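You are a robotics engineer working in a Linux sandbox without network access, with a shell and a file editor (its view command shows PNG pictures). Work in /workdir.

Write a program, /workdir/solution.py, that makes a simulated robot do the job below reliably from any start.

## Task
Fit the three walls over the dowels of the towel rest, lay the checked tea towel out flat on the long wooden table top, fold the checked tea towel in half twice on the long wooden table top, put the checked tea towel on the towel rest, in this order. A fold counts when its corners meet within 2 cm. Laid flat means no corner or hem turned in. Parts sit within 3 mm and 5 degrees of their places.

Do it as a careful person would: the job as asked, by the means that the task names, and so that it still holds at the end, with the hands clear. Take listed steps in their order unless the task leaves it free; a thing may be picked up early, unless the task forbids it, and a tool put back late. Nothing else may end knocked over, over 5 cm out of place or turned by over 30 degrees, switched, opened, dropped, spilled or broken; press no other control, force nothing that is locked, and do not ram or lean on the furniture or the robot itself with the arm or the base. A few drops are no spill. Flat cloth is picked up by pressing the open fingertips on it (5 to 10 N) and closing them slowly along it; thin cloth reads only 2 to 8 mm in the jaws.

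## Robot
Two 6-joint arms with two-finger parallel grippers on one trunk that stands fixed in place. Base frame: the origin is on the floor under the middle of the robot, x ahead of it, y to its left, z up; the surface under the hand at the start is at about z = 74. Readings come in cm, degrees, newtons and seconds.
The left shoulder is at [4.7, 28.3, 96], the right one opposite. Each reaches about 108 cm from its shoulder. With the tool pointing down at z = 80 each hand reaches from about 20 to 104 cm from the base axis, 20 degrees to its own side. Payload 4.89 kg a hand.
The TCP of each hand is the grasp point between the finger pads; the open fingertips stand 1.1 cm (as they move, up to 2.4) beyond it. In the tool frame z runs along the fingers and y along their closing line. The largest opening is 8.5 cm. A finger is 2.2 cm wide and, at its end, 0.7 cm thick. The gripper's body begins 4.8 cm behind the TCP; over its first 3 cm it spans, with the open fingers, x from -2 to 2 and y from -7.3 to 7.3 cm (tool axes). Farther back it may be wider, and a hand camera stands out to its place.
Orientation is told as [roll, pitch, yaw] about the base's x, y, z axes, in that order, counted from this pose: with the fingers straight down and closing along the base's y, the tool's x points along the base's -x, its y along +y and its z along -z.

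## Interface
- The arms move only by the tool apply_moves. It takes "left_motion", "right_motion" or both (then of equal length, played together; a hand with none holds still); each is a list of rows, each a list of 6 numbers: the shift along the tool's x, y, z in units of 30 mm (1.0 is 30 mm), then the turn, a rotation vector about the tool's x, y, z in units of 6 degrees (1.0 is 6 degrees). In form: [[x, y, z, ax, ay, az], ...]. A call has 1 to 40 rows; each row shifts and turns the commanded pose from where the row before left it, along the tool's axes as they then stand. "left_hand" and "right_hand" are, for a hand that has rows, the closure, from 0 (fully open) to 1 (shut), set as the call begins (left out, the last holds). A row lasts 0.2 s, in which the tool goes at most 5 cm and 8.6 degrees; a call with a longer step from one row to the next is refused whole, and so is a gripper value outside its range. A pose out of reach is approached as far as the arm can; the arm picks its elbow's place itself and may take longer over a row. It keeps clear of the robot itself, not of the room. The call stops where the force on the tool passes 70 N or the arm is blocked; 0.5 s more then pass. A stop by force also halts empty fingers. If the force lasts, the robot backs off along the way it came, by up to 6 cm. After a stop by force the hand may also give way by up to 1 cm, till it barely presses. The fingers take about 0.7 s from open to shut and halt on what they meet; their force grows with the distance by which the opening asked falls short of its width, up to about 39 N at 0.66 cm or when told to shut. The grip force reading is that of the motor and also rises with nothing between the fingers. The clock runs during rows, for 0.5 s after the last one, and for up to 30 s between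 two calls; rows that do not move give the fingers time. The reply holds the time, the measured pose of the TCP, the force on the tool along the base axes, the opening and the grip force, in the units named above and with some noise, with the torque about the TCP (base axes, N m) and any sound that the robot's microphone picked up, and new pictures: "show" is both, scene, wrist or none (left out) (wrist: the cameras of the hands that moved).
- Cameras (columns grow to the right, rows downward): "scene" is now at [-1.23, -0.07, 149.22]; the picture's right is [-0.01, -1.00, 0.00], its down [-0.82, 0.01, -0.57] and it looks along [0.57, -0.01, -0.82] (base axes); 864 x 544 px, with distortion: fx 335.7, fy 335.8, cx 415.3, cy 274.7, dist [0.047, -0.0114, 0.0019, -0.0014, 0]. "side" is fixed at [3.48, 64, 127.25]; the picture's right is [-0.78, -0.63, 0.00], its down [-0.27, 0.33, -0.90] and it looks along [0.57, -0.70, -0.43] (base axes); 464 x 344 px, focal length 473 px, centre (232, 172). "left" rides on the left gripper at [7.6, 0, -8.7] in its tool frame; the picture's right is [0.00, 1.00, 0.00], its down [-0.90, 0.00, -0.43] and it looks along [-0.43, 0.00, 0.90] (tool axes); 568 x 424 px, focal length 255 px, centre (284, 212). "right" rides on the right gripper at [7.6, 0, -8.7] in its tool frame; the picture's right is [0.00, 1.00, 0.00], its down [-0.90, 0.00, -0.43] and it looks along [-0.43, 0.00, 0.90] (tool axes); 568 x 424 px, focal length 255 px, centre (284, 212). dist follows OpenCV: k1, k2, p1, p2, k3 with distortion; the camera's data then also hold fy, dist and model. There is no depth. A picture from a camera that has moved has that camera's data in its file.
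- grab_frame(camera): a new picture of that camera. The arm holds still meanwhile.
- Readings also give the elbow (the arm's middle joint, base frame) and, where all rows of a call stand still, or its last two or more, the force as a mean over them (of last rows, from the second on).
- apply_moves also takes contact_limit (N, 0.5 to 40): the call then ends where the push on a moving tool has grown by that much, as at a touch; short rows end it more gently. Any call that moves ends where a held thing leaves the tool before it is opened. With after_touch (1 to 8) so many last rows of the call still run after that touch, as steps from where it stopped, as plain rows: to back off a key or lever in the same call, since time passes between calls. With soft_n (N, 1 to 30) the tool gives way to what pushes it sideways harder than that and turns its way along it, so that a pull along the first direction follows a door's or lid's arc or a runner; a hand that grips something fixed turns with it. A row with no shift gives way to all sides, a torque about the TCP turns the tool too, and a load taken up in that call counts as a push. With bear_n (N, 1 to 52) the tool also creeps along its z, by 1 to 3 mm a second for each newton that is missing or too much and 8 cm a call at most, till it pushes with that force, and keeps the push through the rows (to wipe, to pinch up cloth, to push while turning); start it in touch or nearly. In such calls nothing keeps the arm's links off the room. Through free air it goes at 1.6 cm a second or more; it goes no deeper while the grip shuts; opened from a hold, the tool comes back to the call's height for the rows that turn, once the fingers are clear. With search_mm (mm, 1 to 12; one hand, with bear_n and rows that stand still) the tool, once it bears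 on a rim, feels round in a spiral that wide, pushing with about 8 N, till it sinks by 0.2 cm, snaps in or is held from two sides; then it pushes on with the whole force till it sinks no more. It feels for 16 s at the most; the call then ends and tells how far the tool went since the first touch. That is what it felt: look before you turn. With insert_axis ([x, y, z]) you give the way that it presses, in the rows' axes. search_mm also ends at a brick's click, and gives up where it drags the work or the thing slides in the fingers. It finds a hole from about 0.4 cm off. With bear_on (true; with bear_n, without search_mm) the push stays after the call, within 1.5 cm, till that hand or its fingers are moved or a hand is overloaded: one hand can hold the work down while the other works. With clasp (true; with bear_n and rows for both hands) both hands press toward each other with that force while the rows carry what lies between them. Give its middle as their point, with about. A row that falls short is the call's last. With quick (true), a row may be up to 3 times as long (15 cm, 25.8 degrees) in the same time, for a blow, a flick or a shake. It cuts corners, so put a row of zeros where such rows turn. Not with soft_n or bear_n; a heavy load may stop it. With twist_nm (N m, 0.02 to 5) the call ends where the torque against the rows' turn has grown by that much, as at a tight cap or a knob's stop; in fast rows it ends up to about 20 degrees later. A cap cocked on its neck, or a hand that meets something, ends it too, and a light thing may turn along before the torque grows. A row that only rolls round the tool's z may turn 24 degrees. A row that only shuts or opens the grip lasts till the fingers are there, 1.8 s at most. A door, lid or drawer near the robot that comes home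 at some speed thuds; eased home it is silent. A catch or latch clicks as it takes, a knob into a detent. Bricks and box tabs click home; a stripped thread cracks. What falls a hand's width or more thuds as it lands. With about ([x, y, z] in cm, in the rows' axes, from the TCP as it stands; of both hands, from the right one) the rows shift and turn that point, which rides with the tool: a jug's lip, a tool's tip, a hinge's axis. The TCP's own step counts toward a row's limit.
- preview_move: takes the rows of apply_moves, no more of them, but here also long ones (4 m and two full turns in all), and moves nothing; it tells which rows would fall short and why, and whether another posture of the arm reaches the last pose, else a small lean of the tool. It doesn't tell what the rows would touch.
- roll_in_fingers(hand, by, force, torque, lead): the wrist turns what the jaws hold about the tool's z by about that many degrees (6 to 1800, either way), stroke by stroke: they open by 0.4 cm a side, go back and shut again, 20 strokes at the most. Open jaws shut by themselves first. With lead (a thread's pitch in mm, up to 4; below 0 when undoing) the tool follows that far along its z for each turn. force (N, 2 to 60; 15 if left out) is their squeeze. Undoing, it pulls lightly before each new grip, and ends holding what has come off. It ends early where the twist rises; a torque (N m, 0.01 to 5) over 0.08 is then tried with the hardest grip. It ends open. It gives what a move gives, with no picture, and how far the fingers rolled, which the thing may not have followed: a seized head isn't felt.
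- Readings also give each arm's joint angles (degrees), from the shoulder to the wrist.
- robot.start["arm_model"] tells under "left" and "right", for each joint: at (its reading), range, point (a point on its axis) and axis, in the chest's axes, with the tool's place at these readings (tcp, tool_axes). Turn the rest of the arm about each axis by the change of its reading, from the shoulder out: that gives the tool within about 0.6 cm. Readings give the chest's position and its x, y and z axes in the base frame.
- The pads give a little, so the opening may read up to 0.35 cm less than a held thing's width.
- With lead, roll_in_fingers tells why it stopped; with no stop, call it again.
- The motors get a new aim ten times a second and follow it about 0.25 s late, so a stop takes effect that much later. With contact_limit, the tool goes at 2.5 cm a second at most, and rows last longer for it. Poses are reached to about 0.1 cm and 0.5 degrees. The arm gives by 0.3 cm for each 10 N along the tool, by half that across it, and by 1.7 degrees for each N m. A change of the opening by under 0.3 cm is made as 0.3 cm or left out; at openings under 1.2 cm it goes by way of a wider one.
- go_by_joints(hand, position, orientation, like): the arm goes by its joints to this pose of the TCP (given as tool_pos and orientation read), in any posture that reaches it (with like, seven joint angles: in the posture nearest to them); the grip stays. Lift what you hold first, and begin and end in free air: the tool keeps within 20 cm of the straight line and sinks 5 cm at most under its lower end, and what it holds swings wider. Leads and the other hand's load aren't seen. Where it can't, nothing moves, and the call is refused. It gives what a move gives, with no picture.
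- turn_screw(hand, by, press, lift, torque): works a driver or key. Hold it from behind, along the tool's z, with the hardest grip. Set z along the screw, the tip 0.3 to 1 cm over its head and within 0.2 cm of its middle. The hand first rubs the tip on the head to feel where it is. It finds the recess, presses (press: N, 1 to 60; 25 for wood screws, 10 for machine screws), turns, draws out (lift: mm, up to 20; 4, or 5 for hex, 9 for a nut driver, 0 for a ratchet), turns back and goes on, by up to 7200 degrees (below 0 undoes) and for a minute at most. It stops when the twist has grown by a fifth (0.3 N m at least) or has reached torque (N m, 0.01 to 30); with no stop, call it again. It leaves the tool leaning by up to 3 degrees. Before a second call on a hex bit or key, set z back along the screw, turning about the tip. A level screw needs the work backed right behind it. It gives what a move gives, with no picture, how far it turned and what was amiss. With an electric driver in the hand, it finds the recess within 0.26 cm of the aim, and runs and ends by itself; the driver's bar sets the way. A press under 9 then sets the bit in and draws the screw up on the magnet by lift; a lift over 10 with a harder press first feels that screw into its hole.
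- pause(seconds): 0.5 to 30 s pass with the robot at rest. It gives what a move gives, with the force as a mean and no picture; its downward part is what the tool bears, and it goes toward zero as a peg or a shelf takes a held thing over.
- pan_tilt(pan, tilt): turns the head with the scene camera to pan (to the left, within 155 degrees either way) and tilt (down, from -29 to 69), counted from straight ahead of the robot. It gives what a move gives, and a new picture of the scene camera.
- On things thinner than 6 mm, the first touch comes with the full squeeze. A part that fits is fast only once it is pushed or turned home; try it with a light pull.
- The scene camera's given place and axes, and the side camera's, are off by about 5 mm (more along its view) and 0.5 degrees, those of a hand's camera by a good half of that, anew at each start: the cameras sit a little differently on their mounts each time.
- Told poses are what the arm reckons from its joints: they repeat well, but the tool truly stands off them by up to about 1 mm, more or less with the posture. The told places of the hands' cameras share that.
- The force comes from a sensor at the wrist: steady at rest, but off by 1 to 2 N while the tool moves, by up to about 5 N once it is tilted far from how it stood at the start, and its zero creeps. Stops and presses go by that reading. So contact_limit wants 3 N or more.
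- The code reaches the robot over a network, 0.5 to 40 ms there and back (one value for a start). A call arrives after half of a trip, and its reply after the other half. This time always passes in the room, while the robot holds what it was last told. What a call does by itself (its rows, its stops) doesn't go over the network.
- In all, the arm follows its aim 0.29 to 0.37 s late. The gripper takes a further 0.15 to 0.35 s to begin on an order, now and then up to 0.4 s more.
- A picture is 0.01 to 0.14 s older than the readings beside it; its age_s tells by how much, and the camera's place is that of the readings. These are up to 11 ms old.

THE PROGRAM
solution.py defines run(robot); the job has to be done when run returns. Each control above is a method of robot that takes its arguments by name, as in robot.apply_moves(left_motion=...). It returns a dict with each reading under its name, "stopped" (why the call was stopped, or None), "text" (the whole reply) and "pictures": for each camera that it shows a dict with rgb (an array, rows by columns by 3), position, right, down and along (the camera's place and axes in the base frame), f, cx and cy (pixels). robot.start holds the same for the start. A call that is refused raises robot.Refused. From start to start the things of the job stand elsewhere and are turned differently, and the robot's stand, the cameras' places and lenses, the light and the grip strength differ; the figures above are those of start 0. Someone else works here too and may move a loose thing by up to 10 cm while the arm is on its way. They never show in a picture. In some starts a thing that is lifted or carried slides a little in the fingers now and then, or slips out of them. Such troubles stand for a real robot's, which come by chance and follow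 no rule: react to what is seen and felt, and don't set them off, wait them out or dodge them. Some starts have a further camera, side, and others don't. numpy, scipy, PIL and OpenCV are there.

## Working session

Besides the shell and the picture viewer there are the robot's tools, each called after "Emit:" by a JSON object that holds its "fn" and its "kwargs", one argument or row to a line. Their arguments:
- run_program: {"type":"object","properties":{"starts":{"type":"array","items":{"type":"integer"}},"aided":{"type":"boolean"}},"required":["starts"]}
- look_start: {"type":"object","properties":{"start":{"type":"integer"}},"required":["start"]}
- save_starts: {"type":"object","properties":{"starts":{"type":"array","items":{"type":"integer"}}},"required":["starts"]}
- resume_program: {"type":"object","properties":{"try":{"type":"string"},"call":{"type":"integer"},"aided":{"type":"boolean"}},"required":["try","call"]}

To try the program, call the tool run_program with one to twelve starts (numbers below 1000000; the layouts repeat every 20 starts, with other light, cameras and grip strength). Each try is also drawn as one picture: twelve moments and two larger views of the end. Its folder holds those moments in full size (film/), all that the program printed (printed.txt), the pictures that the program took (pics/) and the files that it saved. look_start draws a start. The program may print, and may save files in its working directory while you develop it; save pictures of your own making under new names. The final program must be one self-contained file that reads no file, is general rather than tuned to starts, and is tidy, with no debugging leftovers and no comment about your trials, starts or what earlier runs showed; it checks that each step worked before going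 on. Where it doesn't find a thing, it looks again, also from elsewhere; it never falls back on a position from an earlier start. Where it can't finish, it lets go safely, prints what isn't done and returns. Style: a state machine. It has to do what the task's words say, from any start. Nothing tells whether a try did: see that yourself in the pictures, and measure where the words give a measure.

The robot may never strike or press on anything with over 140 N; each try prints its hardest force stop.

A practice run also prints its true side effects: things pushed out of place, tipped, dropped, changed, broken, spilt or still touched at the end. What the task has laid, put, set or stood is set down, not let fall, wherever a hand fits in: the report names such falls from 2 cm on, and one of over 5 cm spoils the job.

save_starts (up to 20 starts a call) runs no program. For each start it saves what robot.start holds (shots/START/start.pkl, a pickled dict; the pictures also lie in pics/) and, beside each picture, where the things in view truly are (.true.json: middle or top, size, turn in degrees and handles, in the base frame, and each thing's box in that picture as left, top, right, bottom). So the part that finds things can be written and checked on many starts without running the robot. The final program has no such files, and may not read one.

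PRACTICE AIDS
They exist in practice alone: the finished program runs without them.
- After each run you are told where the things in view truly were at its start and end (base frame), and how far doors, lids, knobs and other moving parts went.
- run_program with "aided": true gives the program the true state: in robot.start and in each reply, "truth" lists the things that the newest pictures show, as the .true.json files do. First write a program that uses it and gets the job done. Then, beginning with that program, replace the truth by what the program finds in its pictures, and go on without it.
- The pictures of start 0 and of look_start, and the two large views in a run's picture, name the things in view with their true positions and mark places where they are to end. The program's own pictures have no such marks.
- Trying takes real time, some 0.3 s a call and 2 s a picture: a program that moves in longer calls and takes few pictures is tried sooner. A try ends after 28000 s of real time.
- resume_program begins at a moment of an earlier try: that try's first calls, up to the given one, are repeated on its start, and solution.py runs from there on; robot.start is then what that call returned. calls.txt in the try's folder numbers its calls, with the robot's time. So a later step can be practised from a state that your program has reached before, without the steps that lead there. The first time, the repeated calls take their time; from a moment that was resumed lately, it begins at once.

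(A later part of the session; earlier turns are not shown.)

```bash
cd /workdir; cat dev/cloth.py
```

```text
# ---------------------------------------------------------------- handling the towel

PRESS = 7.0
EMPTY = 0.1
SURE_GRIP = 0.17
DRAG = 6.0
HANG_LEVEL = TABLE + 56.0
TRAIL = heading(66)
TENT = 42.0
PARKING = {"left": pose_at((42, 50), TABLE + 32), "right": pose_at((42, -32), TABLE + 32)}
SIDE = {"left": 1, "right": -1}


class Folder:
    """Lays the towel out beside the rest, folds it and puts it on the rest."""

    def __init__(self, rig, rest, edge):
        self.rig, self.rest, self.edge = rig, rest, edge
        near = np.clip(edge + 9, 35, 54)
        self.middle = np.array([near + TOWEL[1] / 2, rest[1] + 19.5 + TOWEL[0] / 2])
        self.last_seen = None
        self.trailing = -1

    # ---- looking

    def level_at(self, point):
        return PLATE_TOP if self.rim_distance(point) < 0 else TABLE

    def rim_distance(self, point):
        """How far a point lies outside the rest's plate; inside it is below zero."""
        return np.max(np.abs(placed([0, 0, -self.rest[2]], point[:2] - self.rest[:2])) - PLATE_SIZE / 2)

    def search(self):
        """Where the towel is, as the head sees it or else a hand."""
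        rig = self.rig
        rig.travel(PARKING, **jaws(HANDS, FULL_OPENING))
        lookouts = [("left", y) for y in (40, 10)] + [("right", y) for y in (-20, -50)]
        for camera, y in [("scene", 0)] + lookouts:
            if camera in HANDS:
                rig.travel(dict(PARKING, **{camera: pose_at((self.edge + 20, y), TABLE + 42)}))
            outline = Outline(rig.look(camera), (self.edge + 26, 5), (70, 130))
            if outline.area > 100:
                return outline.points.mean(0)
        raise Setback("the towel was not found")

    def survey(self):
        """The whole towel as a hand sees it from above."""
        rig = self.rig
        for height in (41, 41, 47, 47):
            over = self.search() if self.last_seen is None else self.last_seen
            hand, other = HANDS if over[1] > self.rest[1] + 12 else HANDS[::-1]
            rig.travel({other: PARKING[other]}, **jaws([other], FULL_OPENING))
            eye = pose_at((max(over[0], 36), over[1]), TABLE + height)
            eye[:2] -= 0.55 * height * across(np.radians(rig.behind_tip(hand, eye)[4:]))
            rig.travel({hand: eye}, **jaws([hand], FULL_OPENING))
            outline = Outline(rig.look(hand, ABOVE_FINGERS), over, 90, self.level_at(over) + 0.3)
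            self.last_seen = (outline.points.min(0) + outline.points.max(0)) / 2 if outline.area > 100 else None
            sketch("survey", outline, rig)  # DEV
            if self.last_seen is not None and outline.whole:
                return outline
        self.last_seen = None
        raise Setback("the towel was not seen whole")

    # ---- gripping

    def press(self, hands, force):
        """Lowers the fingertips until they bear on what is under them."""
        for rows in (7, 4, 4, 4):
            hovering = [hand for hand in hands if self.rig.force(hand)[2] < 0.6 * force]
            if hovering:
                self.rig.hold(hovering, rows, bear_n=force)

    def pinch(self, tips, opening, steps=1, hovering=()):
        """Presses the open fingertips down at these poses and shuts them; returns the hands that got nothing.

        The hovering hands have bare table under their fingertips, and shut just above it.
        """
        rig, pressing = self.rig, [hand for hand in tips if hand not in hovering]
        rig.glide({hand: raised(tip, 0.8) for hand, tip in tips.items()}, 14.0, **jaws(tips, opening))
        for hand in hovering:
            rig.settle(hand, rig.behind_tip(hand, raised(tips[hand], 0.18)))
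            rig.hold([hand], **jaws([hand], 0))
        if pressing:
            self.press(pressing, PRESS)
            for width in np.linspace(opening, 0, steps + 1)[1:]:
                if rig.hold(pressing, bear_n=PRESS, **jaws(pressing, width)):
                    raise Setback("the fingers jammed on the table")
        rig.move({hand: raised(rig.pose(hand), 2) for hand in tips}, 8.0, **jaws(tips, 0))
        note("   pinched", opening, hovering, [(h, rig.opening(h), rig.now[h + "_grasp_force"]) for h in tips])  # DEV
        return [hand for hand in tips if rig.opening(hand) < SURE_GRIP]

    def corner_close_by(self, hand, point, inward):
        """Looks again at a corner under a hand; returns its place, its direction into the cloth and the outline."""
        close = Outline(self.rig.look(hand, ABOVE_FINGERS), point, 20, self.level_at(point) + 0.3)
        seen, direction = close.tip(-heading(inward), close.around(point, 5.0))
        sketch("close", close, self.rig, [(seen, direction)])  # DEV
        if np.linalg.norm(seen - point) > 4.0:
            raise Setback("the towel is not where it was seen")
        return seen, wrap(direction, near=inward), close

    def take_corners(self, corners, inset=1.9, opening=4.9):
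        """Takes corners (hand -> point, direction into the cloth, direction that it will have) along their middles.

        Returns for each hand the yaw at which the cloth leaves it in that later direction.
        """
        rig = self.rig
        turns, aims = {}, {}
        for hand, (point, inward, later) in corners.items():
            inward = wrap(inward, near=later)
            midway = (inward + later) / 2
            turns[hand] = wrap(midway, 180, rig.azimuth(hand, point) - 30 * SIDE[hand]) - midway
            aims[hand] = (point, inward)
        for attempt in range(3):
            rig.travel({hand: pose_at(point + inset * heading(inward), TABLE + 12, inward + turns[hand])
                        for hand, (point, inward) in aims.items()}, **jaws(aims, FULL_OPENING))
            tips, hovering, width = {}, [], opening + 0.5 * attempt
            for hand in aims:
                point, inward, close = self.corner_close_by(hand, *aims[hand])
                aims[hand] = (point, inward)
                depth = inset + 0.5 * attempt
                tips[hand] = pose_at(point + depth * heading(inward), self.level_at(point), inward + turns[hand])
                if not close.covers(placed([*point, inward], [[depth + 1, -width / 2], [depth + 1, width / 2]])).any():
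                    hovering.append(hand)
            aims = {hand: aims[hand] for hand in self.pinch(tips, width, hovering=hovering)}
            if not aims:
                return {hand: later + turns[hand] for hand, (_, _, later) in corners.items()}
        raise Setback("a corner would not come into the fingers")

    def holds(self, hand):
        return EMPTY < self.rig.opening(hand) < 2.0

    def check_hold(self, hands=HANDS):
        if not all(self.holds(hand) for hand in hands):
            raise Setback("the towel slipped out of the fingers")

    def let_go(self, hands, opening, away=(0, 0)):
        rig = self.rig
        rig.hold(hands, **jaws(hands, opening))
        shift = np.r_[away, 0, 0, 0, 0]
        rig.glide({hand: [raised(rig.tip(hand) + shift, by) for by in (2.5, 14)] for hand in hands}, 14.0)

    def put_down(self):
        """Sets whatever the hands still hold of the towel down on the table and lets go."""
        rig = self.rig
        self.last_seen = None
        lifted = [hand for hand in HANDS if self.holds(hand) and rig.tip(hand)[2] > TABLE + 4]
        idle = [hand for hand in HANDS if hand not in lifted]
        if idle:
            rig.hold(idle, **jaws(idle, 5.5))
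            rig.travel({hand: PARKING[hand] for hand in idle})
        if lifted:
            here = np.mean([rig.tip(hand) for hand in lifted], axis=0)
            shift = np.r_[self.middle + [3, 0] - here[:2], 0, 0, 0, 0]
            rig.glide({hand: [raised(rig.tip(hand), max(TABLE + 35 - here[2], 0)),
                              pose_at(rig.tip(hand) + shift, TABLE + 35, rig.tip(hand)[3]),
                              pose_at(rig.tip(hand) + shift, TABLE + 3, rig.tip(hand)[3])] for hand in lifted}, 14.0)
            self.let_go(lifted, 5.5)

    # ---- two hands on one edge

    def span(self):
        return np.linalg.norm((self.rig.tip("left") - self.rig.tip("right"))[:3])

    def line(self):
        """The direction from the right hand to the left."""
        return bearing(self.rig.tip("left") - self.rig.tip("right"))

    def carry(self, waypoints, line, yaws, span, speed, lean=(0.0, 0.0)):
        """Takes the middle between the hands through waypoints (x, y, z); the lean comes in over the last two."""
        shares = np.clip(np.arange(len(waypoints)) - len(waypoints) + 3, 0, 2) / 2
        self.rig.glide({hand: [pose_at(np.asarray(point[:2]) + SIDE[hand] * span / 2 * heading(line), point[2],
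                                       yaws[hand], share * np.asarray(lean))
                               for point, share in zip(waypoints, shares)] for hand in HANDS}, speed)
        self.check_hold()

    def stretch(self):
        """Draws the hands apart until the cloth between them is taut; returns how far apart they then are."""
        rig = self.rig
        pull = np.r_[heading(self.line()) * (57 - self.span()) / 2, 0, 0, 0, 0]
        rig.move({hand: rig.pose(hand) + SIDE[hand] * pull for hand in HANDS}, 2.4, contact_limit=3)
        note("   stretched", self.span(), rig.force("left"), rig.force("right"))  # DEV
        self.check_hold()
        return self.span()

    def hang_point(self, end, direction, drop, level=TABLE, drag=DRAG):
        """Where the hands begin so that cloth which hangs by drop ends laid out behind the point end."""
        return np.append(end - (drop + drag) * direction, level + drop + 3)

    def lay(self, end, direction, drop, line, yaws, span, level=TABLE, drag=DRAG, low=0.4, lean=0.0):
        """Lets the hanging cloth touch down, drags it straight and lays it out behind the hands."""
        way = ((drop + drag, drop + 1), (drop - 4, drop - 4), (3, 3), (0, low))
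        self.rig.hold(HANDS, 3)
        if drop < 21: report("   hanging %s %s" % (self.rig.force("left"), self.rig.force("right")), self.rig)  # DEV
        self.carry([np.append(end - back * direction, level + height) for back, height in way], line, yaws, span,
                   9.0, lean_toward(-direction, lean))

    # ---- laying the towel flat

    def draw_out(self, outline):
        """Lifts the heap by its sharpest tip and drags it, which leaves a corner trailing."""
        rig = self.rig
        tips = [outline.tip(heading(angle)) for angle in range(0, 360, 20)]

        def awkwardness(tip):
            point, inward = tip
            grip = point + 2.5 * heading(inward)
            return (outline.around(point, 4.0).mean() * outline.area
                    + 10 * max(6.0 - abs(self.rim_distance(grip)), 0) + 10 * max(self.edge + 5 - grip[0], 0)
                    + 10 * max(35 - grip[0], 0) + 3 * max(-rig.slack("left", pose_at(grip, TABLE + 12)), 0))

        point, inward = min(tips, key=awkwardness)
        rig.travel({"right": PARKING["right"]})
        yaw = self.take_corners({"left": (point, inward, inward)}, 2.5, 5.0)["left"]
        centre = np.array([self.drag_lane() + 2, self.middle[1] + 1])
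        start, end = centre + 23 * TRAIL, centre - 23 * TRAIL
        rig.glide({"left": [raised(rig.tip("left"), 18), pose_at(start, HANG_LEVEL, yaw)]}, 20.0)
        self.check_hold(["left"])
        rig.glide({"left": [pose_at(start, TABLE + 50, yaw), pose_at(end, TABLE + 12, yaw), pose_at(end, TABLE + 3, yaw)]},
                  16.0)
        self.let_go(["left"], 5.5)
        self.last_seen = centre - 5 * TRAIL

    def drag_lane(self):
        return max(self.edge + 19, 45)

    def lay_diagonal(self, outline):
        """Hangs the towel by its trailing corner, takes the opposite one and lays it down doubled over."""
        rig = self.rig
        x, y = self.drag_lane(), self.middle[1]
        yaws = self.take_corners({"left": (*outline.tip(TRAIL), -90)})
        rig.glide({"left": [pose_at(rig.tip("left")[:2] - [0, 8], TABLE + 22, yaws["left"]),
                            pose_at((x, y - 21), HANG_LEVEL, yaws["left"])]}, 20.0)
        self.check_hold(["left"])
        rig.glide({"left": [pose_at((x, y + shift), TABLE + height, yaws["left"])
                            for shift, height in ((-21, 52), (18, 24))]}, 14.0)
        self.check_hold(["left"])
        rig.travel({"right": pose_at((x, y - 12), TABLE + 26, 90)}, **jaws(["right"], FULL_OPENING))
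        tail = Outline(rig.look("right", ABOVE_FINGERS), (x, y - 10), 50)
        sketch("tail", tail, rig, [tail.tip([0, -1])])  # DEV
        yaws.update(self.take_corners({"right": (*tail.tip([0, -1]), 90)}))
        end, back = self.middle - [TOWEL[1] / 2, 3], np.array([-1.0, 0])
        self.carry([self.hang_point(end, back, 24)], 90, yaws, min(self.span(), 38), 16.0)
        span = self.stretch()
        self.lay(end, back, 24, 90, yaws, span - 2)
        self.let_go(HANDS, 5.5)
        self.last_seen = end + [12, 0]
        return span

    def open_out(self, outline):
        """Takes the upper flap of the doubled towel by its long edge and lays the towel out from it."""
        right, left = outline.tip([0, -1]), outline.tip([0, 1])
        along = unit(left[0] - right[0])
        outward, centre = -across(along), (left[0] + right[0]) / 2
        side = np.sign(outline.grid_turn(centre + 9 * outward, 6.0, bearing(along)))
        flap = outline.tip(outward + 0.2 * side * -along, (outline.points - centre) @ along * -side > -2)
        note("   flap", outline.grid_turn(centre + 9 * outward, 6.0, bearing(along)), flap, (flap[0] - centre) @ outward)  # DEV
        if (flap[0] - centre) @ outward < 14:
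            raise Setback("the towel shows no free flap")
        self.lay_from({"left": left, "right": flap} if side > 0 else {"left": flap, "right": right}, 1)

    def lay_from(self, corners, way):
        """Takes two corners of a long edge, and lays the towel out away from the robot (way 1) or toward it (-1)."""
        direction = np.array([way, 0.0])
        yaws = self.take_corners({hand: (*corners[hand], -SIDE[hand] * (90 + 45 * way)) for hand in HANDS})
        drop = TOWEL[1] - 1.5
        end = np.array([self.middle[0] - TOWEL[1] / 2 + 1 if way < 0 else max(self.edge + 40, 61), self.middle[1]])
        span = min(self.span() - 2, 36)
        start = (self.rig.tip("left") + self.rig.tip("right"))[:3] / 2
        hang = self.hang_point(end, direction, drop)
        self.carry([np.append((2 * start + hang)[:2] / 3, TABLE + 20), hang], 90, yaws, span, 16.0)
        span = self.stretch()
        self.lay(end, direction, drop, 90, yaws, span - 0.8)
        self.let_go(HANDS, 5.5)
        self.last_seen = end - 14 * direction
        self.trailing = -way

    def lay_again(self, sheet, side):
        """Lays the towel out anew from its near (side -1) or far (1) edge."""
        self.lay_from(sheet.edge_tips(side), side)

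    def smooth(self, sheet):
        """Draws the corners outward under the fingertips, two at a time, which takes the slack out of the towel."""
        rig = self.rig
        for side in (-self.trailing, self.trailing):
            inward = {hand: sheet.frame[2] - SIDE[hand] * (90 + 45 * side) for hand in HANDS}
            yaws = {hand: wrap(inward[hand], 180) for hand in HANDS}
            corners = {hand: point for hand, (point, _) in sheet.edge_tips(side).items()}
            rig.travel({hand: pose_at(corners[hand], TABLE + 12, yaws[hand]) for hand in HANDS}, **jaws(HANDS, FULL_OPENING))
            corners = {hand: self.corner_close_by(hand, corners[hand], inward[hand])[0] for hand in HANDS}
            slack = max(TOWEL[0] - np.linalg.norm(corners["left"] - corners["right"]), 0)
            rig.glide({hand: [pose_at(corners[hand] + 2.4 * heading(inward[hand]), TABLE + height, yaws[hand])
                              for height in (6, 0.9)] for hand in HANDS}, 10.0, **jaws(HANDS, 0.5))
            self.press(HANDS, 4.0)
            pulls = {hand: placed([0, 0, sheet.frame[2]], [1.5 * side, SIDE[hand] * (slack / 2 + 0.5)]) for hand in HANDS}
            rig.move({hand: rig.pose(hand) + np.r_[pulls[hand], 0, 0, 0, 0] for hand in HANDS}, 2.0, bear_n=4.0)
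            note("   smoothed", slack, rig.force("left"), rig.force("right"))  # DEV
            rig.glide({hand: [raised(rig.tip(hand), by) for by in (1, 8)] for hand in HANDS}, 10.0)
            report("   then", rig)  # DEV

    # ---- folding

    def fold_across(self, sheet):
        """Pinches up the middles of both long edges, so that the halves hang together, and lays them down."""
        rig = self.rig
        near, far = sheet.on_middle_line([-1, 0]), sheet.on_middle_line([1, 0])
        line = bearing(far - near)
        tips = {"right": pose_at(near + 0.9 * heading(line), TABLE, line),
                "left": pose_at(far - 0.9 * heading(line), TABLE, line)}
        rig.travel({hand: raised(tip, 10) for hand, tip in tips.items()}, **jaws(HANDS, 4.4))
        if self.pinch(tips, 4.4, steps=2):
            raise Setback("the middle of the towel did not come into the fingers")
        yaws, span, drop = {hand: 0.0 for hand in HANDS}, max(self.span(), TOWEL[1] - 2.0), TOWEL[0] / 2 - 2.5
        end, direction = self.middle - [0, TOWEL[0] / 2 - 3], np.array([0, -1.0])
        self.carry([np.append((near + far) / 2, TABLE + 0.6 * drop), self.hang_point(end, direction, drop, drag=9)],
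                   0, yaws, span, 9.0)
        self.lay(end, direction, drop, 0, yaws, span, drag=9, low=0.6)
        self.let_go(HANDS, 3.0, 1.5 * direction)
        self.last_seen = end + [0, 9]

    def fold_along(self, sheet):
        """Raises the crease's middle so that both layers stand as a tent, grips its other end and folds over it."""
        rig = self.rig
        crease, hem = sheet.on_side([0, -1]), sheet.on_side([0, 1])
        inward, line = unit(crease - hem), bearing(hem - crease)
        yaws = {"right": line, "left": line - 180}
        pivot = np.append(hem + 0.5 * inward, TABLE + 1.2)
        length = np.linalg.norm(crease - hem) - 0.5

        def on_ridge(hand, along, below, slope):
            up, out = np.append(inward, 0), np.array([0, 0, 1.0])
            cos, sin = heading(slope)
            point = pivot + along * (cos * up + sin * out) + below * (sin * up - cos * out)
            return pose_at(point, point[2], yaws[hand], lean_toward(inward, slope))

        grip = pose_at(crease - 0.7 * inward, TABLE, line)
        rig.travel({"right": raised(grip, 10), "left": on_ridge("left", 1.0, -9, TENT)}, **jaws(["right"], 4.4))
        if self.pinch({"right": grip}, 4.4, steps=2):
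            raise Setback("the crease did not come into the fingers")
        rig.glide({"right": [on_ridge("right", length, 2.3, slope) for slope in np.linspace(10, TENT, 5)]}, 10.0)
        self.check_hold(["right"])
        rig.glide({"left": [on_ridge("left", 3.0, below, TENT) for below in (-4, 2.3)]}, 8.0, **jaws(["left"], 5.0))
        report("   tent", rig, "left")  # DEV
        for width in (2.5, 0):
            rig.hold(["left"], **jaws(["left"], width))
        note("   squeezed", rig.opening("left"), rig.now["left_grasp_force"])  # DEV
        self.check_hold()
        rise = lambda slope: length * (heading(TENT)[1] - heading(slope)[1])
        rig.glide({hand: [raised(on_ridge(hand, along, 2.3, slope), rise(slope)) for slope in np.linspace(TENT, 0, 6)[1:]]
                   for hand, along in (("right", length), ("left", 3.0))}, 10.0)
        yaws, span, drop = {"right": 90.0, "left": -90.0}, self.span(), TOWEL[1] / 2 - 2.3
        direction = np.array([-1.0, 0])
        end = np.array([self.middle[0] - 12, max((crease + hem)[1] / 2, self.middle[1] - 10)])
        self.carry([self.hang_point(end, direction, drop)], 90, yaws, span, 9.0)
        self.lay(end, direction, drop, 90, yaws, span, low=1.2, lean=25)
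        self.let_go(HANDS, 3.0, 1.5 * direction)
        self.last_seen = end + [6, 0]

    def put_on_rest(self, sheet):
        """Takes the folded towel by its last crease and lays it between the rest's walls."""
        rig = self.rig
        turn, reach = sheet.frame[2], sheet.size[1] / 2 - 2.5
        tips = {hand: pose_at(sheet.on_side([-1, 0], -SIDE[hand] * reach) + 1.0 * heading(turn), TABLE + 0.5,
                              turn - 90 * SIDE[hand]) for hand in HANDS}
        rig.travel({hand: raised(tip, 10) for hand, tip in tips.items()}, **jaws(HANDS, 4.6))
        if self.pinch(tips, 4.6, steps=2):
            raise Setback("the folded towel did not come into the fingers")
        span, drop = self.span(), TOWEL[1] / 2 - 2.0
        start = (rig.tip("left") + rig.tip("right"))[:2] / 2
        self.carry([np.append(start + along * heading(turn), TABLE + height) for along, height in ((4, 10), (11, 15), (12, 21))],
                   turn + 90, {hand: tip[3] for hand, tip in tips.items()}, span, 9.0)
        turn = wrap(self.rest[2] + 90, 180)
        yaws, direction = {hand: turn - 90 * SIDE[hand] for hand in HANDS}, -heading(turn)
        centre = placed(self.rest, [0, -0.9])
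        end = centre + (TOWEL[1] / 4 - 2) * direction
        hang = self.hang_point(end, direction, drop, PLATE_TOP, 8)
        self.carry([np.append(hang[:2], TABLE + 21), hang], turn + 90, yaws, span, 12.0)
        self.lay(end, direction, drop, turn + 90, yaws, span, PLATE_TOP, 8, low=1.0, lean=15)
        self.let_go(HANDS, 3.0, 1.0 * direction)
        self.last_seen = centre
```

```bash
cd /workdir; cat dev/clothvis.py dev/x1.py dev/x2.py dev/xlib.py dev/k1.py dev/devtools.py dev/build.py dev/l.sh
```

```text
# ---------------------------------------------------------------- seeing the towel

TOWEL = np.array([45.0, 30.0])
QUADRANTS = np.array([[-1, -1], [1, -1], [1, 1], [-1, 1]])


def find_table_edge(view, rest):
    """How far ahead the table's near edge lies, between the robot and the rest."""
    plan = Plan(view, ((rest[0] - 14 + 13) / 2, 5), (rest[0] - 14 - 13, 70), 0.25, TABLE)
    _, yellow, bright = tints(plan.rgb)
    profile = np.median(bright + yellow, axis=0)
    return float(plan.place([np.argmax(profile[6:] - profile[:-6]) + 3, 0])[0])


class Outline:
    """The towel as a view shows it on a level: the largest patch of red squares and the lines between them."""

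    def __init__(self, view, middle, size, z=TABLE + 0.3):
        self.plan = plan = Plan(view, middle, size, 0.2, z)
        table = table_tints(Plan(view, view.on_level([view.middle], z)[0], 100, 1.0, z))
        red, yellow, bright = tints(plan.rgb, 0.7)
        self.red = plan.opened(plan.seen & (bright > 2.8) & (red - yellow - table[0] + table[1] > 0.48), 0.6)
        labels, count = ndimage.label(cv2.dilate(self.red.astype(np.uint8), plan.disc(2.2)))
        patch = labels == 1 + np.argmax(ndimage.sum(self.red, labels, range(1, max(count, 1) + 1)))
        self.mask = ndimage.binary_fill_holes(plan.closed(self.red & patch, 2.2))
        self.points = plan.place(np.argwhere(self.mask)[:, ::-1])
        self.area = len(self.points) * plan.step ** 2
        self.whole = not (patch & ~ndimage.binary_erosion(plan.seen)).any()

    def tip(self, outward, among=None):
        """The point that lies farthest in a direction, and the direction from it into the cloth."""
        points = self.points if among is None else self.points[among]
        if not len(points):
            raise Setback("the towel is not where it was seen")
        reach = points @ unit(outward)
        point = points[reach > reach.max() - 0.15].mean(0)
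        around = self.points[np.linalg.norm(self.points - point, axis=1) < 4.5]
        return point, bearing(around.mean(0) - point)

    def around(self, point, radius):
        return np.linalg.norm(self.points - point, axis=1) < radius

    def covers(self, points):
        return self.plan.sample(self.mask, points) > 0.5

    def sheet(self):
        return Sheet(self)

    def grid_turn(self, point, radius, direction):
        """The direction of the white lines around a point, against a direction: from -45 to 45."""
        shade = cv2.GaussianBlur(self.red.astype(np.float32), (0, 0), 1.5)
        slope = cv2.Sobel(shade, cv2.CV_32F, 1, 0) + 1j * cv2.Sobel(shade, cv2.CV_32F, 0, 1)
        slope = slope[self.mask][self.around(point, radius)]
        return wrap(np.degrees(np.angle(np.sum(slope ** 4))) / 4 - direction, 90)


class Sheet:
    """The rectangle round an outline. Its own x runs about along the base's, whichever side is longer."""

    def __init__(self, outline):
        self.outline = outline
        turn = wrap(cv2.minAreaRect(outline.points.astype(np.float32))[2], 90)
        local = placed([0, 0, -turn], outline.points)
        low, high = np.percentile(local, [0.5, 99.5], axis=0)
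        self.size = (high - low) / 0.99 + outline.plan.step
        self.frame = np.append(placed([0, 0, turn], (low + high) / 2), turn)
        self.tips = [outline.tip(placed([0, 0, turn], quadrant)) for quadrant in QUADRANTS]
        self.corners = np.array([point for point, _ in self.tips])
        depth = ndimage.distance_transform_edt(~outline.mask) * outline.plan.step
        ends = QUADRANTS * self.size / 2
        self.dent = max(outline.plan.sample(depth, placed(self.frame, np.linspace(a, b, 40))).max()
                        for a, b in zip(ends, np.roll(ends, 1, axis=0)))

    def measures(self, size, under, over, dent):
        """Whether the outline fills a rectangle of this size."""
        return bool((self.size > size - under).all() and (self.size < size + over).all() and self.dent < dent)

    def edge_tips(self, side):
        """The corners of the near (side -1) or far (1) edge, for each hand the one on its side."""
        return {"right": self.tips[0 if side < 0 else 1], "left": self.tips[3 if side < 0 else 2]}

    def edge_length(self, side):
        (right, _), (left, _) = self.edge_tips(side).values()
        return np.linalg.norm(left - right)

    def on_side(self, outward, along=0.0):
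        """The point of the outline on one side (a unit vector in the sheet's frame), this far from its middle."""
        local = placed([0, 0, -self.frame[2]], self.outline.points - self.frame[:2])
        strip = np.abs(local @ across(outward) - along) < 1.5
        return placed(self.frame, np.max(local[strip] @ outward) * np.asarray(outward) + along * across(outward))

    def on_middle_line(self, outward):
        """The point where the white line nearest to the middle of a side runs into that side."""
        end = self.on_side(outward)
        inward = -placed([0, 0, self.frame[2]], outward)
        offsets = np.arange(-2.4, 2.41, 0.1)
        grid = end + np.linspace(0.6, 4.5, 14)[:, None, None] * inward + offsets[:, None] * across(inward)
        redness = ndimage.uniform_filter1d(self.outline.plan.sample(self.outline.red, grid).mean(0), 9)
        return end + offsets[np.argmin(redness)] * across(inward)
def lay2(self, end, direction, drop, line, yaws, span, level=TABLE, drag=DRAG, low=0.4, lean=0.0):
    rig = self.rig
    rig.hold(HANDS, 3); stack("hang", rig)
    P = lambda back, h: np.append(end - back * direction, level + h)
    self.carry([P(drop + drag, drop + 1), P(drop - 4, drop - 4)], line, yaws, span, 9.0); stack("dragged", rig)
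    self.carry([P(3, 3), P(0, 1.2)], line, yaws, span, 9.0); stack("laid", rig)
    L = lean_toward(-direction, 45)
    self.carry([P(-1.0, 1.2)], line, yaws, span, 9.0, L); stack("leant", rig)
    self.carry([P(-5.0, 1.2)], line, yaws, span, 5.0, L); stack("drag2", rig)
def let_go2(self, hands, opening, away=(0, 0)):
    rig = self.rig
    rig.hold(hands, **jaws(hands, 1.5)); stack("opened", rig)
    shift = np.r_[2 * np.array(away), 0, 0, 0, 0]
    rig.glide({hand: [raised(rig.tip(hand) + shift, by) for by in (2.5, 10)] for hand in hands}, 10.0); stack("free", rig)
def run(robot):
    rig, f = setup(robot); ORDER["o"] = (1, 0, 3, 2)
    f.middle[0] += 8
    Folder.lay, Folder.let_go = lay2, let_go2
    f.last_seen = np.array([53, 11]); s = f.survey().sheet()
    f.fold_along(s)
    rig.travel({"right": PARKING["right"]})
    K = stack("end", rig); profile(rig, [K[0, 0] - 7, K[0, 1], TABLE])
def run(robot):
    rig, f = setup(robot); ORDER["o"] = (1, 0, 3, 2)
    rig.glide({"left": raised(rig.tip("left"), 10)})
    f.last_seen = np.array([49.6, 13]); sheet = f.survey().sheet(); note(sheet.size, sheet.frame)
    turn, reach = sheet.frame[2], sheet.size[1] / 2 - 2.5
    tips = {hand: pose_at(sheet.on_side([-1, 0], -SIDE[hand] * reach) + MID * heading(turn), TABLE + 0.5, turn - 90 * SIDE[hand]) for hand in HANDS}
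    rig.travel({hand: raised(tip, 1) for hand, tip in tips.items()}, **jaws(HANDS, OPEN))
    f.press(HANDS, FORCE); stack("pressed", rig)
    prev = OPEN
    for w in STEPS:
        if SHIFT: rig.move({h: rig.pose(h) + np.r_[SHIFT * (prev - max(w, 0.5)) / 2 * heading(turn), 0, 0, 0, 0] for h in HANDS}, 1.5, bear_n=FORCE, **jaws(HANDS, w))
        else: rig.hold(HANDS, bear_n=FORCE, **jaws(HANDS, w))
        prev = w; stack("closed", rig)
    rig.move({h: raised(rig.pose(h), 2) for h in HANDS}, 8.0, **jaws(HANDS, 0))
    span, drop = f.span(), 13.0
    start = (rig.tip("left") + rig.tip("right"))[:2] / 2
    yaws = {hand: tip[3] for hand, tip in tips.items()}
    f.carry([np.append(start + along * heading(turn), TABLE + height) for along, height in ((4, 10), (11, 15), (12, 18))], turn + 90, yaws, span, 9.0)
    rig.hold(HANDS, 3); stack("hang", rig)
    direction = -heading(turn); end = start + 12 * heading(turn) + 21 * direction
    P = lambda back, h: np.append(end - back * direction, TABLE + h)
    f.carry([P(21, 14), P(13, 9), P(6, 2.5), P(4, LOW)], turn + 90, yaws, span, 9.0, lean_toward(-direction, LEAN)); stack("laid", rig)
    f.carry([P(0, LOW)], turn + 90, yaws, span, 5.0, lean_toward(-direction, LEAN)); stack("drag2", rig)
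    rig.hold(HANDS, **jaws(HANDS, 1.5))
    rig.glide({hand: [raised(rig.tip(hand) + np.r_[direction, 0, 0, 0, 0], by) for by in (2.5, 10)] for hand in HANDS}, 10.0)
    K = stack("free", rig)
    rig.travel({"right": pose_at((50, -20), TABLE + 20, 90)})
    profile(rig, [K[0, 0] - 7, K[0, 1], TABLE])
MID, OPEN, FORCE, STEPS, SHIFT, LEAN, LOW = 1.0, 4.6, 7.0, (2.3, 0), 0, 22, 0.8
def setup(robot, rest=(59.5, -20.5, -85.0), edge=29.1):
    patch_start(robot)
    rig = Rig(robot); f = Folder(rig, np.array(rest), edge)
    return rig, f
ORDER = {}
def stack(tag, rig, camera="scene", order=None):
    """corner offsets against their mean, top layer first"""
    t = truth_of(rig, camera=camera) or truth_of(rig, camera="left") or truth_of(rig, camera="right")
    if t is None: note(tag, "no truth"); return
    K = np.array(t["own_corners"])[list(order or ORDER["o"])]
    gap = max(np.linalg.norm(a - b) for a in K for b in K)
    note("%-10s" % tag, "mean", K.mean(0).round(1), "dx", (K[:, 0] - K[:, 0].mean()).round(1), "dy", (K[:, 1] - K[:, 1].mean()).round(1), "z", K[:, 2], "MAX %.1f" % gap, "top", t.get("top_z"), "w %.2f %.2f" % (rig.opening("left"), rig.opening("right")))
    return K
def profile(rig, point, tag="prof"):
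    rig.travel({"left": pose_at(np.array(point[:2]) + [0, 3], point[2] + 3.0, -90, lean_toward([0, -1], 42))}, **jaws(["left"], 8.5))
    v = rig.look("left"); _N["n"] += 1
    cv2.imwrite("sk_%03d_%s.png" % (_N["n"], tag), cv2.resize(v.rgb[::-1, ::-1, ::-1][90:290, 134:434], None, fx=2, fy=2, interpolation=cv2.INTER_CUBIC))
def run(robot):
    patch_start(robot)
    rig = Rig(robot)
    t = [t for t in robot.start["truth"] if t["name"] == "towel rest" and "centre" in t][0]
    rest = np.array([*t["centre"][:2], t["yaw"]])
    edge = find_table_edge(View(robot.start["pictures"]["scene"]), rest)
    f = Folder(rig, rest, edge); note("edge", edge, f.middle)
    state, lays, smooths = "heap", 0, 0
    while rig.now["time"] < LIMIT or (state in ("half", "quarter", "put") and rig.now["time"] < LIMIT + 80):
        try:
            o = f.survey(); s = o.sheet()
            note(state, "area", o.area, "size", s.size, "dent", float(s.dent), s.frame)
            if state == "laid":
                side = f.trailing if s.edge_length(f.trailing) > 39 else -f.trailing
                if s.measures(TOWEL[::-1], 1.0, 1.5, 1.0) and smooths: f.fold_across(s); state = "half"; continue
                elif s.measures(TOWEL[::-1], 2.7, 1.5, 2.3) and smooths < 2: f.smooth(s); smooths += 1; continue
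                elif s.edge_length(side) > 39 and lays < 4: f.lay_again(s, side); lays += 1; smooths = 0; continue
                else: state = "heap"
            if state == "heap": f.draw_out(o); state = "drawn"
            elif state == "drawn": state = "doubled" if f.lay_diagonal(o) > 44.5 else "heap"
            elif state == "doubled": f.open_out(o); state, lays, smooths = "laid", 0, 0
            elif state == "half":
                side_views(f, s, (2, 3))
                if not s.measures(np.array([30, 22.5]), 2.0, 1.5, 2.0): break
                f.fold_along(s); state = "quarter"
            elif state == "quarter":
                side_views(f, s, (2,))
                if not s.measures(np.array([15, 22.5]), 2.5, 2.0, 2.0): break
                f.put_on_rest(s); state = "put"
            else: break
        except Setback as e:
            note("SETBACK", state, e)
            for _ in range(3):
                try: f.put_down(); break
                except Setback as e: note("again", e)
            state = "heap"
def side_views(f, s, which):
    rig = f.rig
    for i in which:
        c = s.corners[i]
        for k, (dy, lean) in enumerate(((9, 25),)):
            rig.travel({"left": pose_at(c + [0, dy], TABLE + 4, -90, lean_toward([0, -1], lean))})
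            v = rig.look("left"); _N["n"] += 1
            cv2.imwrite("sk_%03d_side.png" % _N["n"], v.rgb[::-1, ::-1, ::-1])
            _pickle.dump((v.picture, rig.truth, c), open("side_%03d.pkl" % _N["n"], "wb"))
LIMIT = 380
import time as _time, pickle as _pickle
np.set_printoptions(precision=2, suppress=True, linewidth=220)
_LOG = open("log.txt", "w")
_T0 = _time.time()
_STATE = {"calls": 0, "t": 0.0}
def note(*a):
    print("[%4.0f|%5.1f]" % (_time.time() - _T0, _STATE["t"]), *[("%.2f" % x if isinstance(x, float) else x) for x in a], file=_LOG); _LOG.flush()
_TR = open("trace.txt", "w")
def trace(rig, control, arguments):
    n = rig.now; _STATE["t"] = n["time"]
    hs = [h for h in HANDS if h + "_motion" in arguments]
    o = {k: v for k, v in arguments.items() if not k.endswith("motion")}
    print("%.1f" % n["time"], control, [len(arguments[h + "_motion"]) for h in hs], o, *["%s %s F%s w%.2f g%.0f" % (h[0], rig.pose(h), rig.force(h), rig.opening(h), n[h + "_grasp_force"]) for h in hs], n["stopped"] or "", n.get("sound", ""), file=_TR); _TR.flush()
    extra = [l for l in n["text"].split("\n") if not l.startswith(("time", "left", "right", "chest", "head"))]
    if extra: print("     ", extra, file=_TR)
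def truth_of(rig, name="checked tea towel", camera="scene", key=None):
    r = rig.robot.grab_frame(camera=camera)
    t = [t for t in r.get("truth", []) if t["name"] == name and (key is None or key in t)]
    return t[0] if t else None
def corners_of(rig, tag, camera="scene"):
    t = truth_of(rig, camera=camera)
    if t is None and camera == "scene":
        t = truth_of(rig, camera="left")
    if t is None:
        note(tag, "no truth"); return None
    note(tag, t["own_corners"], t["lies_open"], t.get("top_z"))
    return np.array(t["own_corners"])

def patch_start(robot):
    if "left_tool_pos" not in robot.start:
        robot.start.update({k: v for k, v in robot.pause(seconds=0.5).items() if k not in robot.start})
    if "arm_model" not in robot.start:
        robot.start["arm_model"] = {"left": {"point": [[6, 42, 0]]}, "right": {"point": [[6, -42, 0]]}}

_N = {"n": 0}
def report(tag, rig, camera="scene"):
    """truth of the towel, from a fresh picture"""
    if "truth" not in rig.robot.start: return None
    t = truth_of(rig, camera=camera)
    if t is None: note(tag, "no truth"); return None
    return tell(tag, t)
def tell(tag, t):
    K = np.array(t["own_corners"])
    note(tag, t["own_corners"], t["lies_open"], t.get("top_z"), "gaps", [round(float(np.linalg.norm(K[i] - K[j])), 1) for i, j in ((0, 1), (3, 2), (0, 3), (1, 2), (0, 2), (1, 3))])
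    return K
_look = Rig.look
def _look2(self, camera, rows=None):
    r = self.robot.grab_frame(camera=camera)
    self.truth = r.get("truth", [])
    return View(r["pictures"][camera], self.fix[camera], rows)
Rig.look = _look2
def sketch(tag, outline, rig, tips=()):
    plan = outline.plan
    im = np.clip(plan.rgb, 0, 255).astype(np.uint8)[..., ::-1].copy()
    k = 3 if tag == "close" else 1
    im = cv2.resize(im, None, fx=k, fy=k, interpolation=cv2.INTER_LINEAR)
    P = lambda p: tuple(int(round(v)) for v in (plan.cell(p[:2]) + 0.5) * k - 0.5)
    c, _ = cv2.findContours(cv2.resize(outline.mask.astype(np.uint8), None, fx=k, fy=k, interpolation=0), 0, 1)
    cv2.drawContours(im, c, -1, (0, 200, 0), 1)
    t = [t for t in getattr(rig, "truth", []) if t["name"] == "checked tea towel"]
    if t:
        for p in t[0]["own_corners"]: cv2.circle(im, P(np.array(p)), 3, (255, 0, 0), -1)
        if tag == "survey": tell("   seen", t[0])
    for p, d in tips: cv2.arrowedLine(im, P(p), P(p + 4 * heading(d)), (0, 255, 255), 1)
    if tag == "survey": im = im[65:-65, 65:-65]
    im = np.ascontiguousarray(np.rot90(im[::-1]))
    _N["n"] += 1
    cv2.putText(im, "%d %s %.0f" % (_N["n"], tag, _STATE["t"]), (3, 16), 0, 0.55, (0, 0, 0), 3); cv2.putText(im, "%d %s %.0f" % (_N["n"], tag, _STATE["t"]), (3, 16), 0, 0.55, (255, 255, 255), 1)
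    cv2.imwrite("sk_%03d_%s.png" % (_N["n"], tag), im)
import sys,re
parts=['core','wallvis','walls','clothvis','cloth']
main=sys.argv[1]
src=''.join(open(f'/workdir/dev/{p}.py').read() for p in parts)
if main=='final':
    src+=open('/workdir/dev/job.py').read()
    src=''.join(l for l in src.splitlines(True) if not l.rstrip().endswith('# DEV'))
else:
    src+=open('/workdir/dev/job.py').read() if main.startswith('j') else ''
    src+='\n\n'+open('/workdir/dev/devtools.py').read()+open('/workdir/dev/xlib.py').read()+open(f'/workdir/dev/{main}.py').read()+'\n'+'\n'.join(sys.argv[2:])+'\n'
compile(src,'solution.py','exec')
open('/workdir/solution.py','w').write(src)
d=$(ls -d /workdir/runs/* | tail -1); echo $d; sed 's/^\[ *[0-9]*|/[/' $d/log.txt | grep -v -e "   seen" | cut -c1-230; python3 /workdir/dev/sk.py ${1:-3} $(basename $d) ${2:-prof} 2>/dev/null
```

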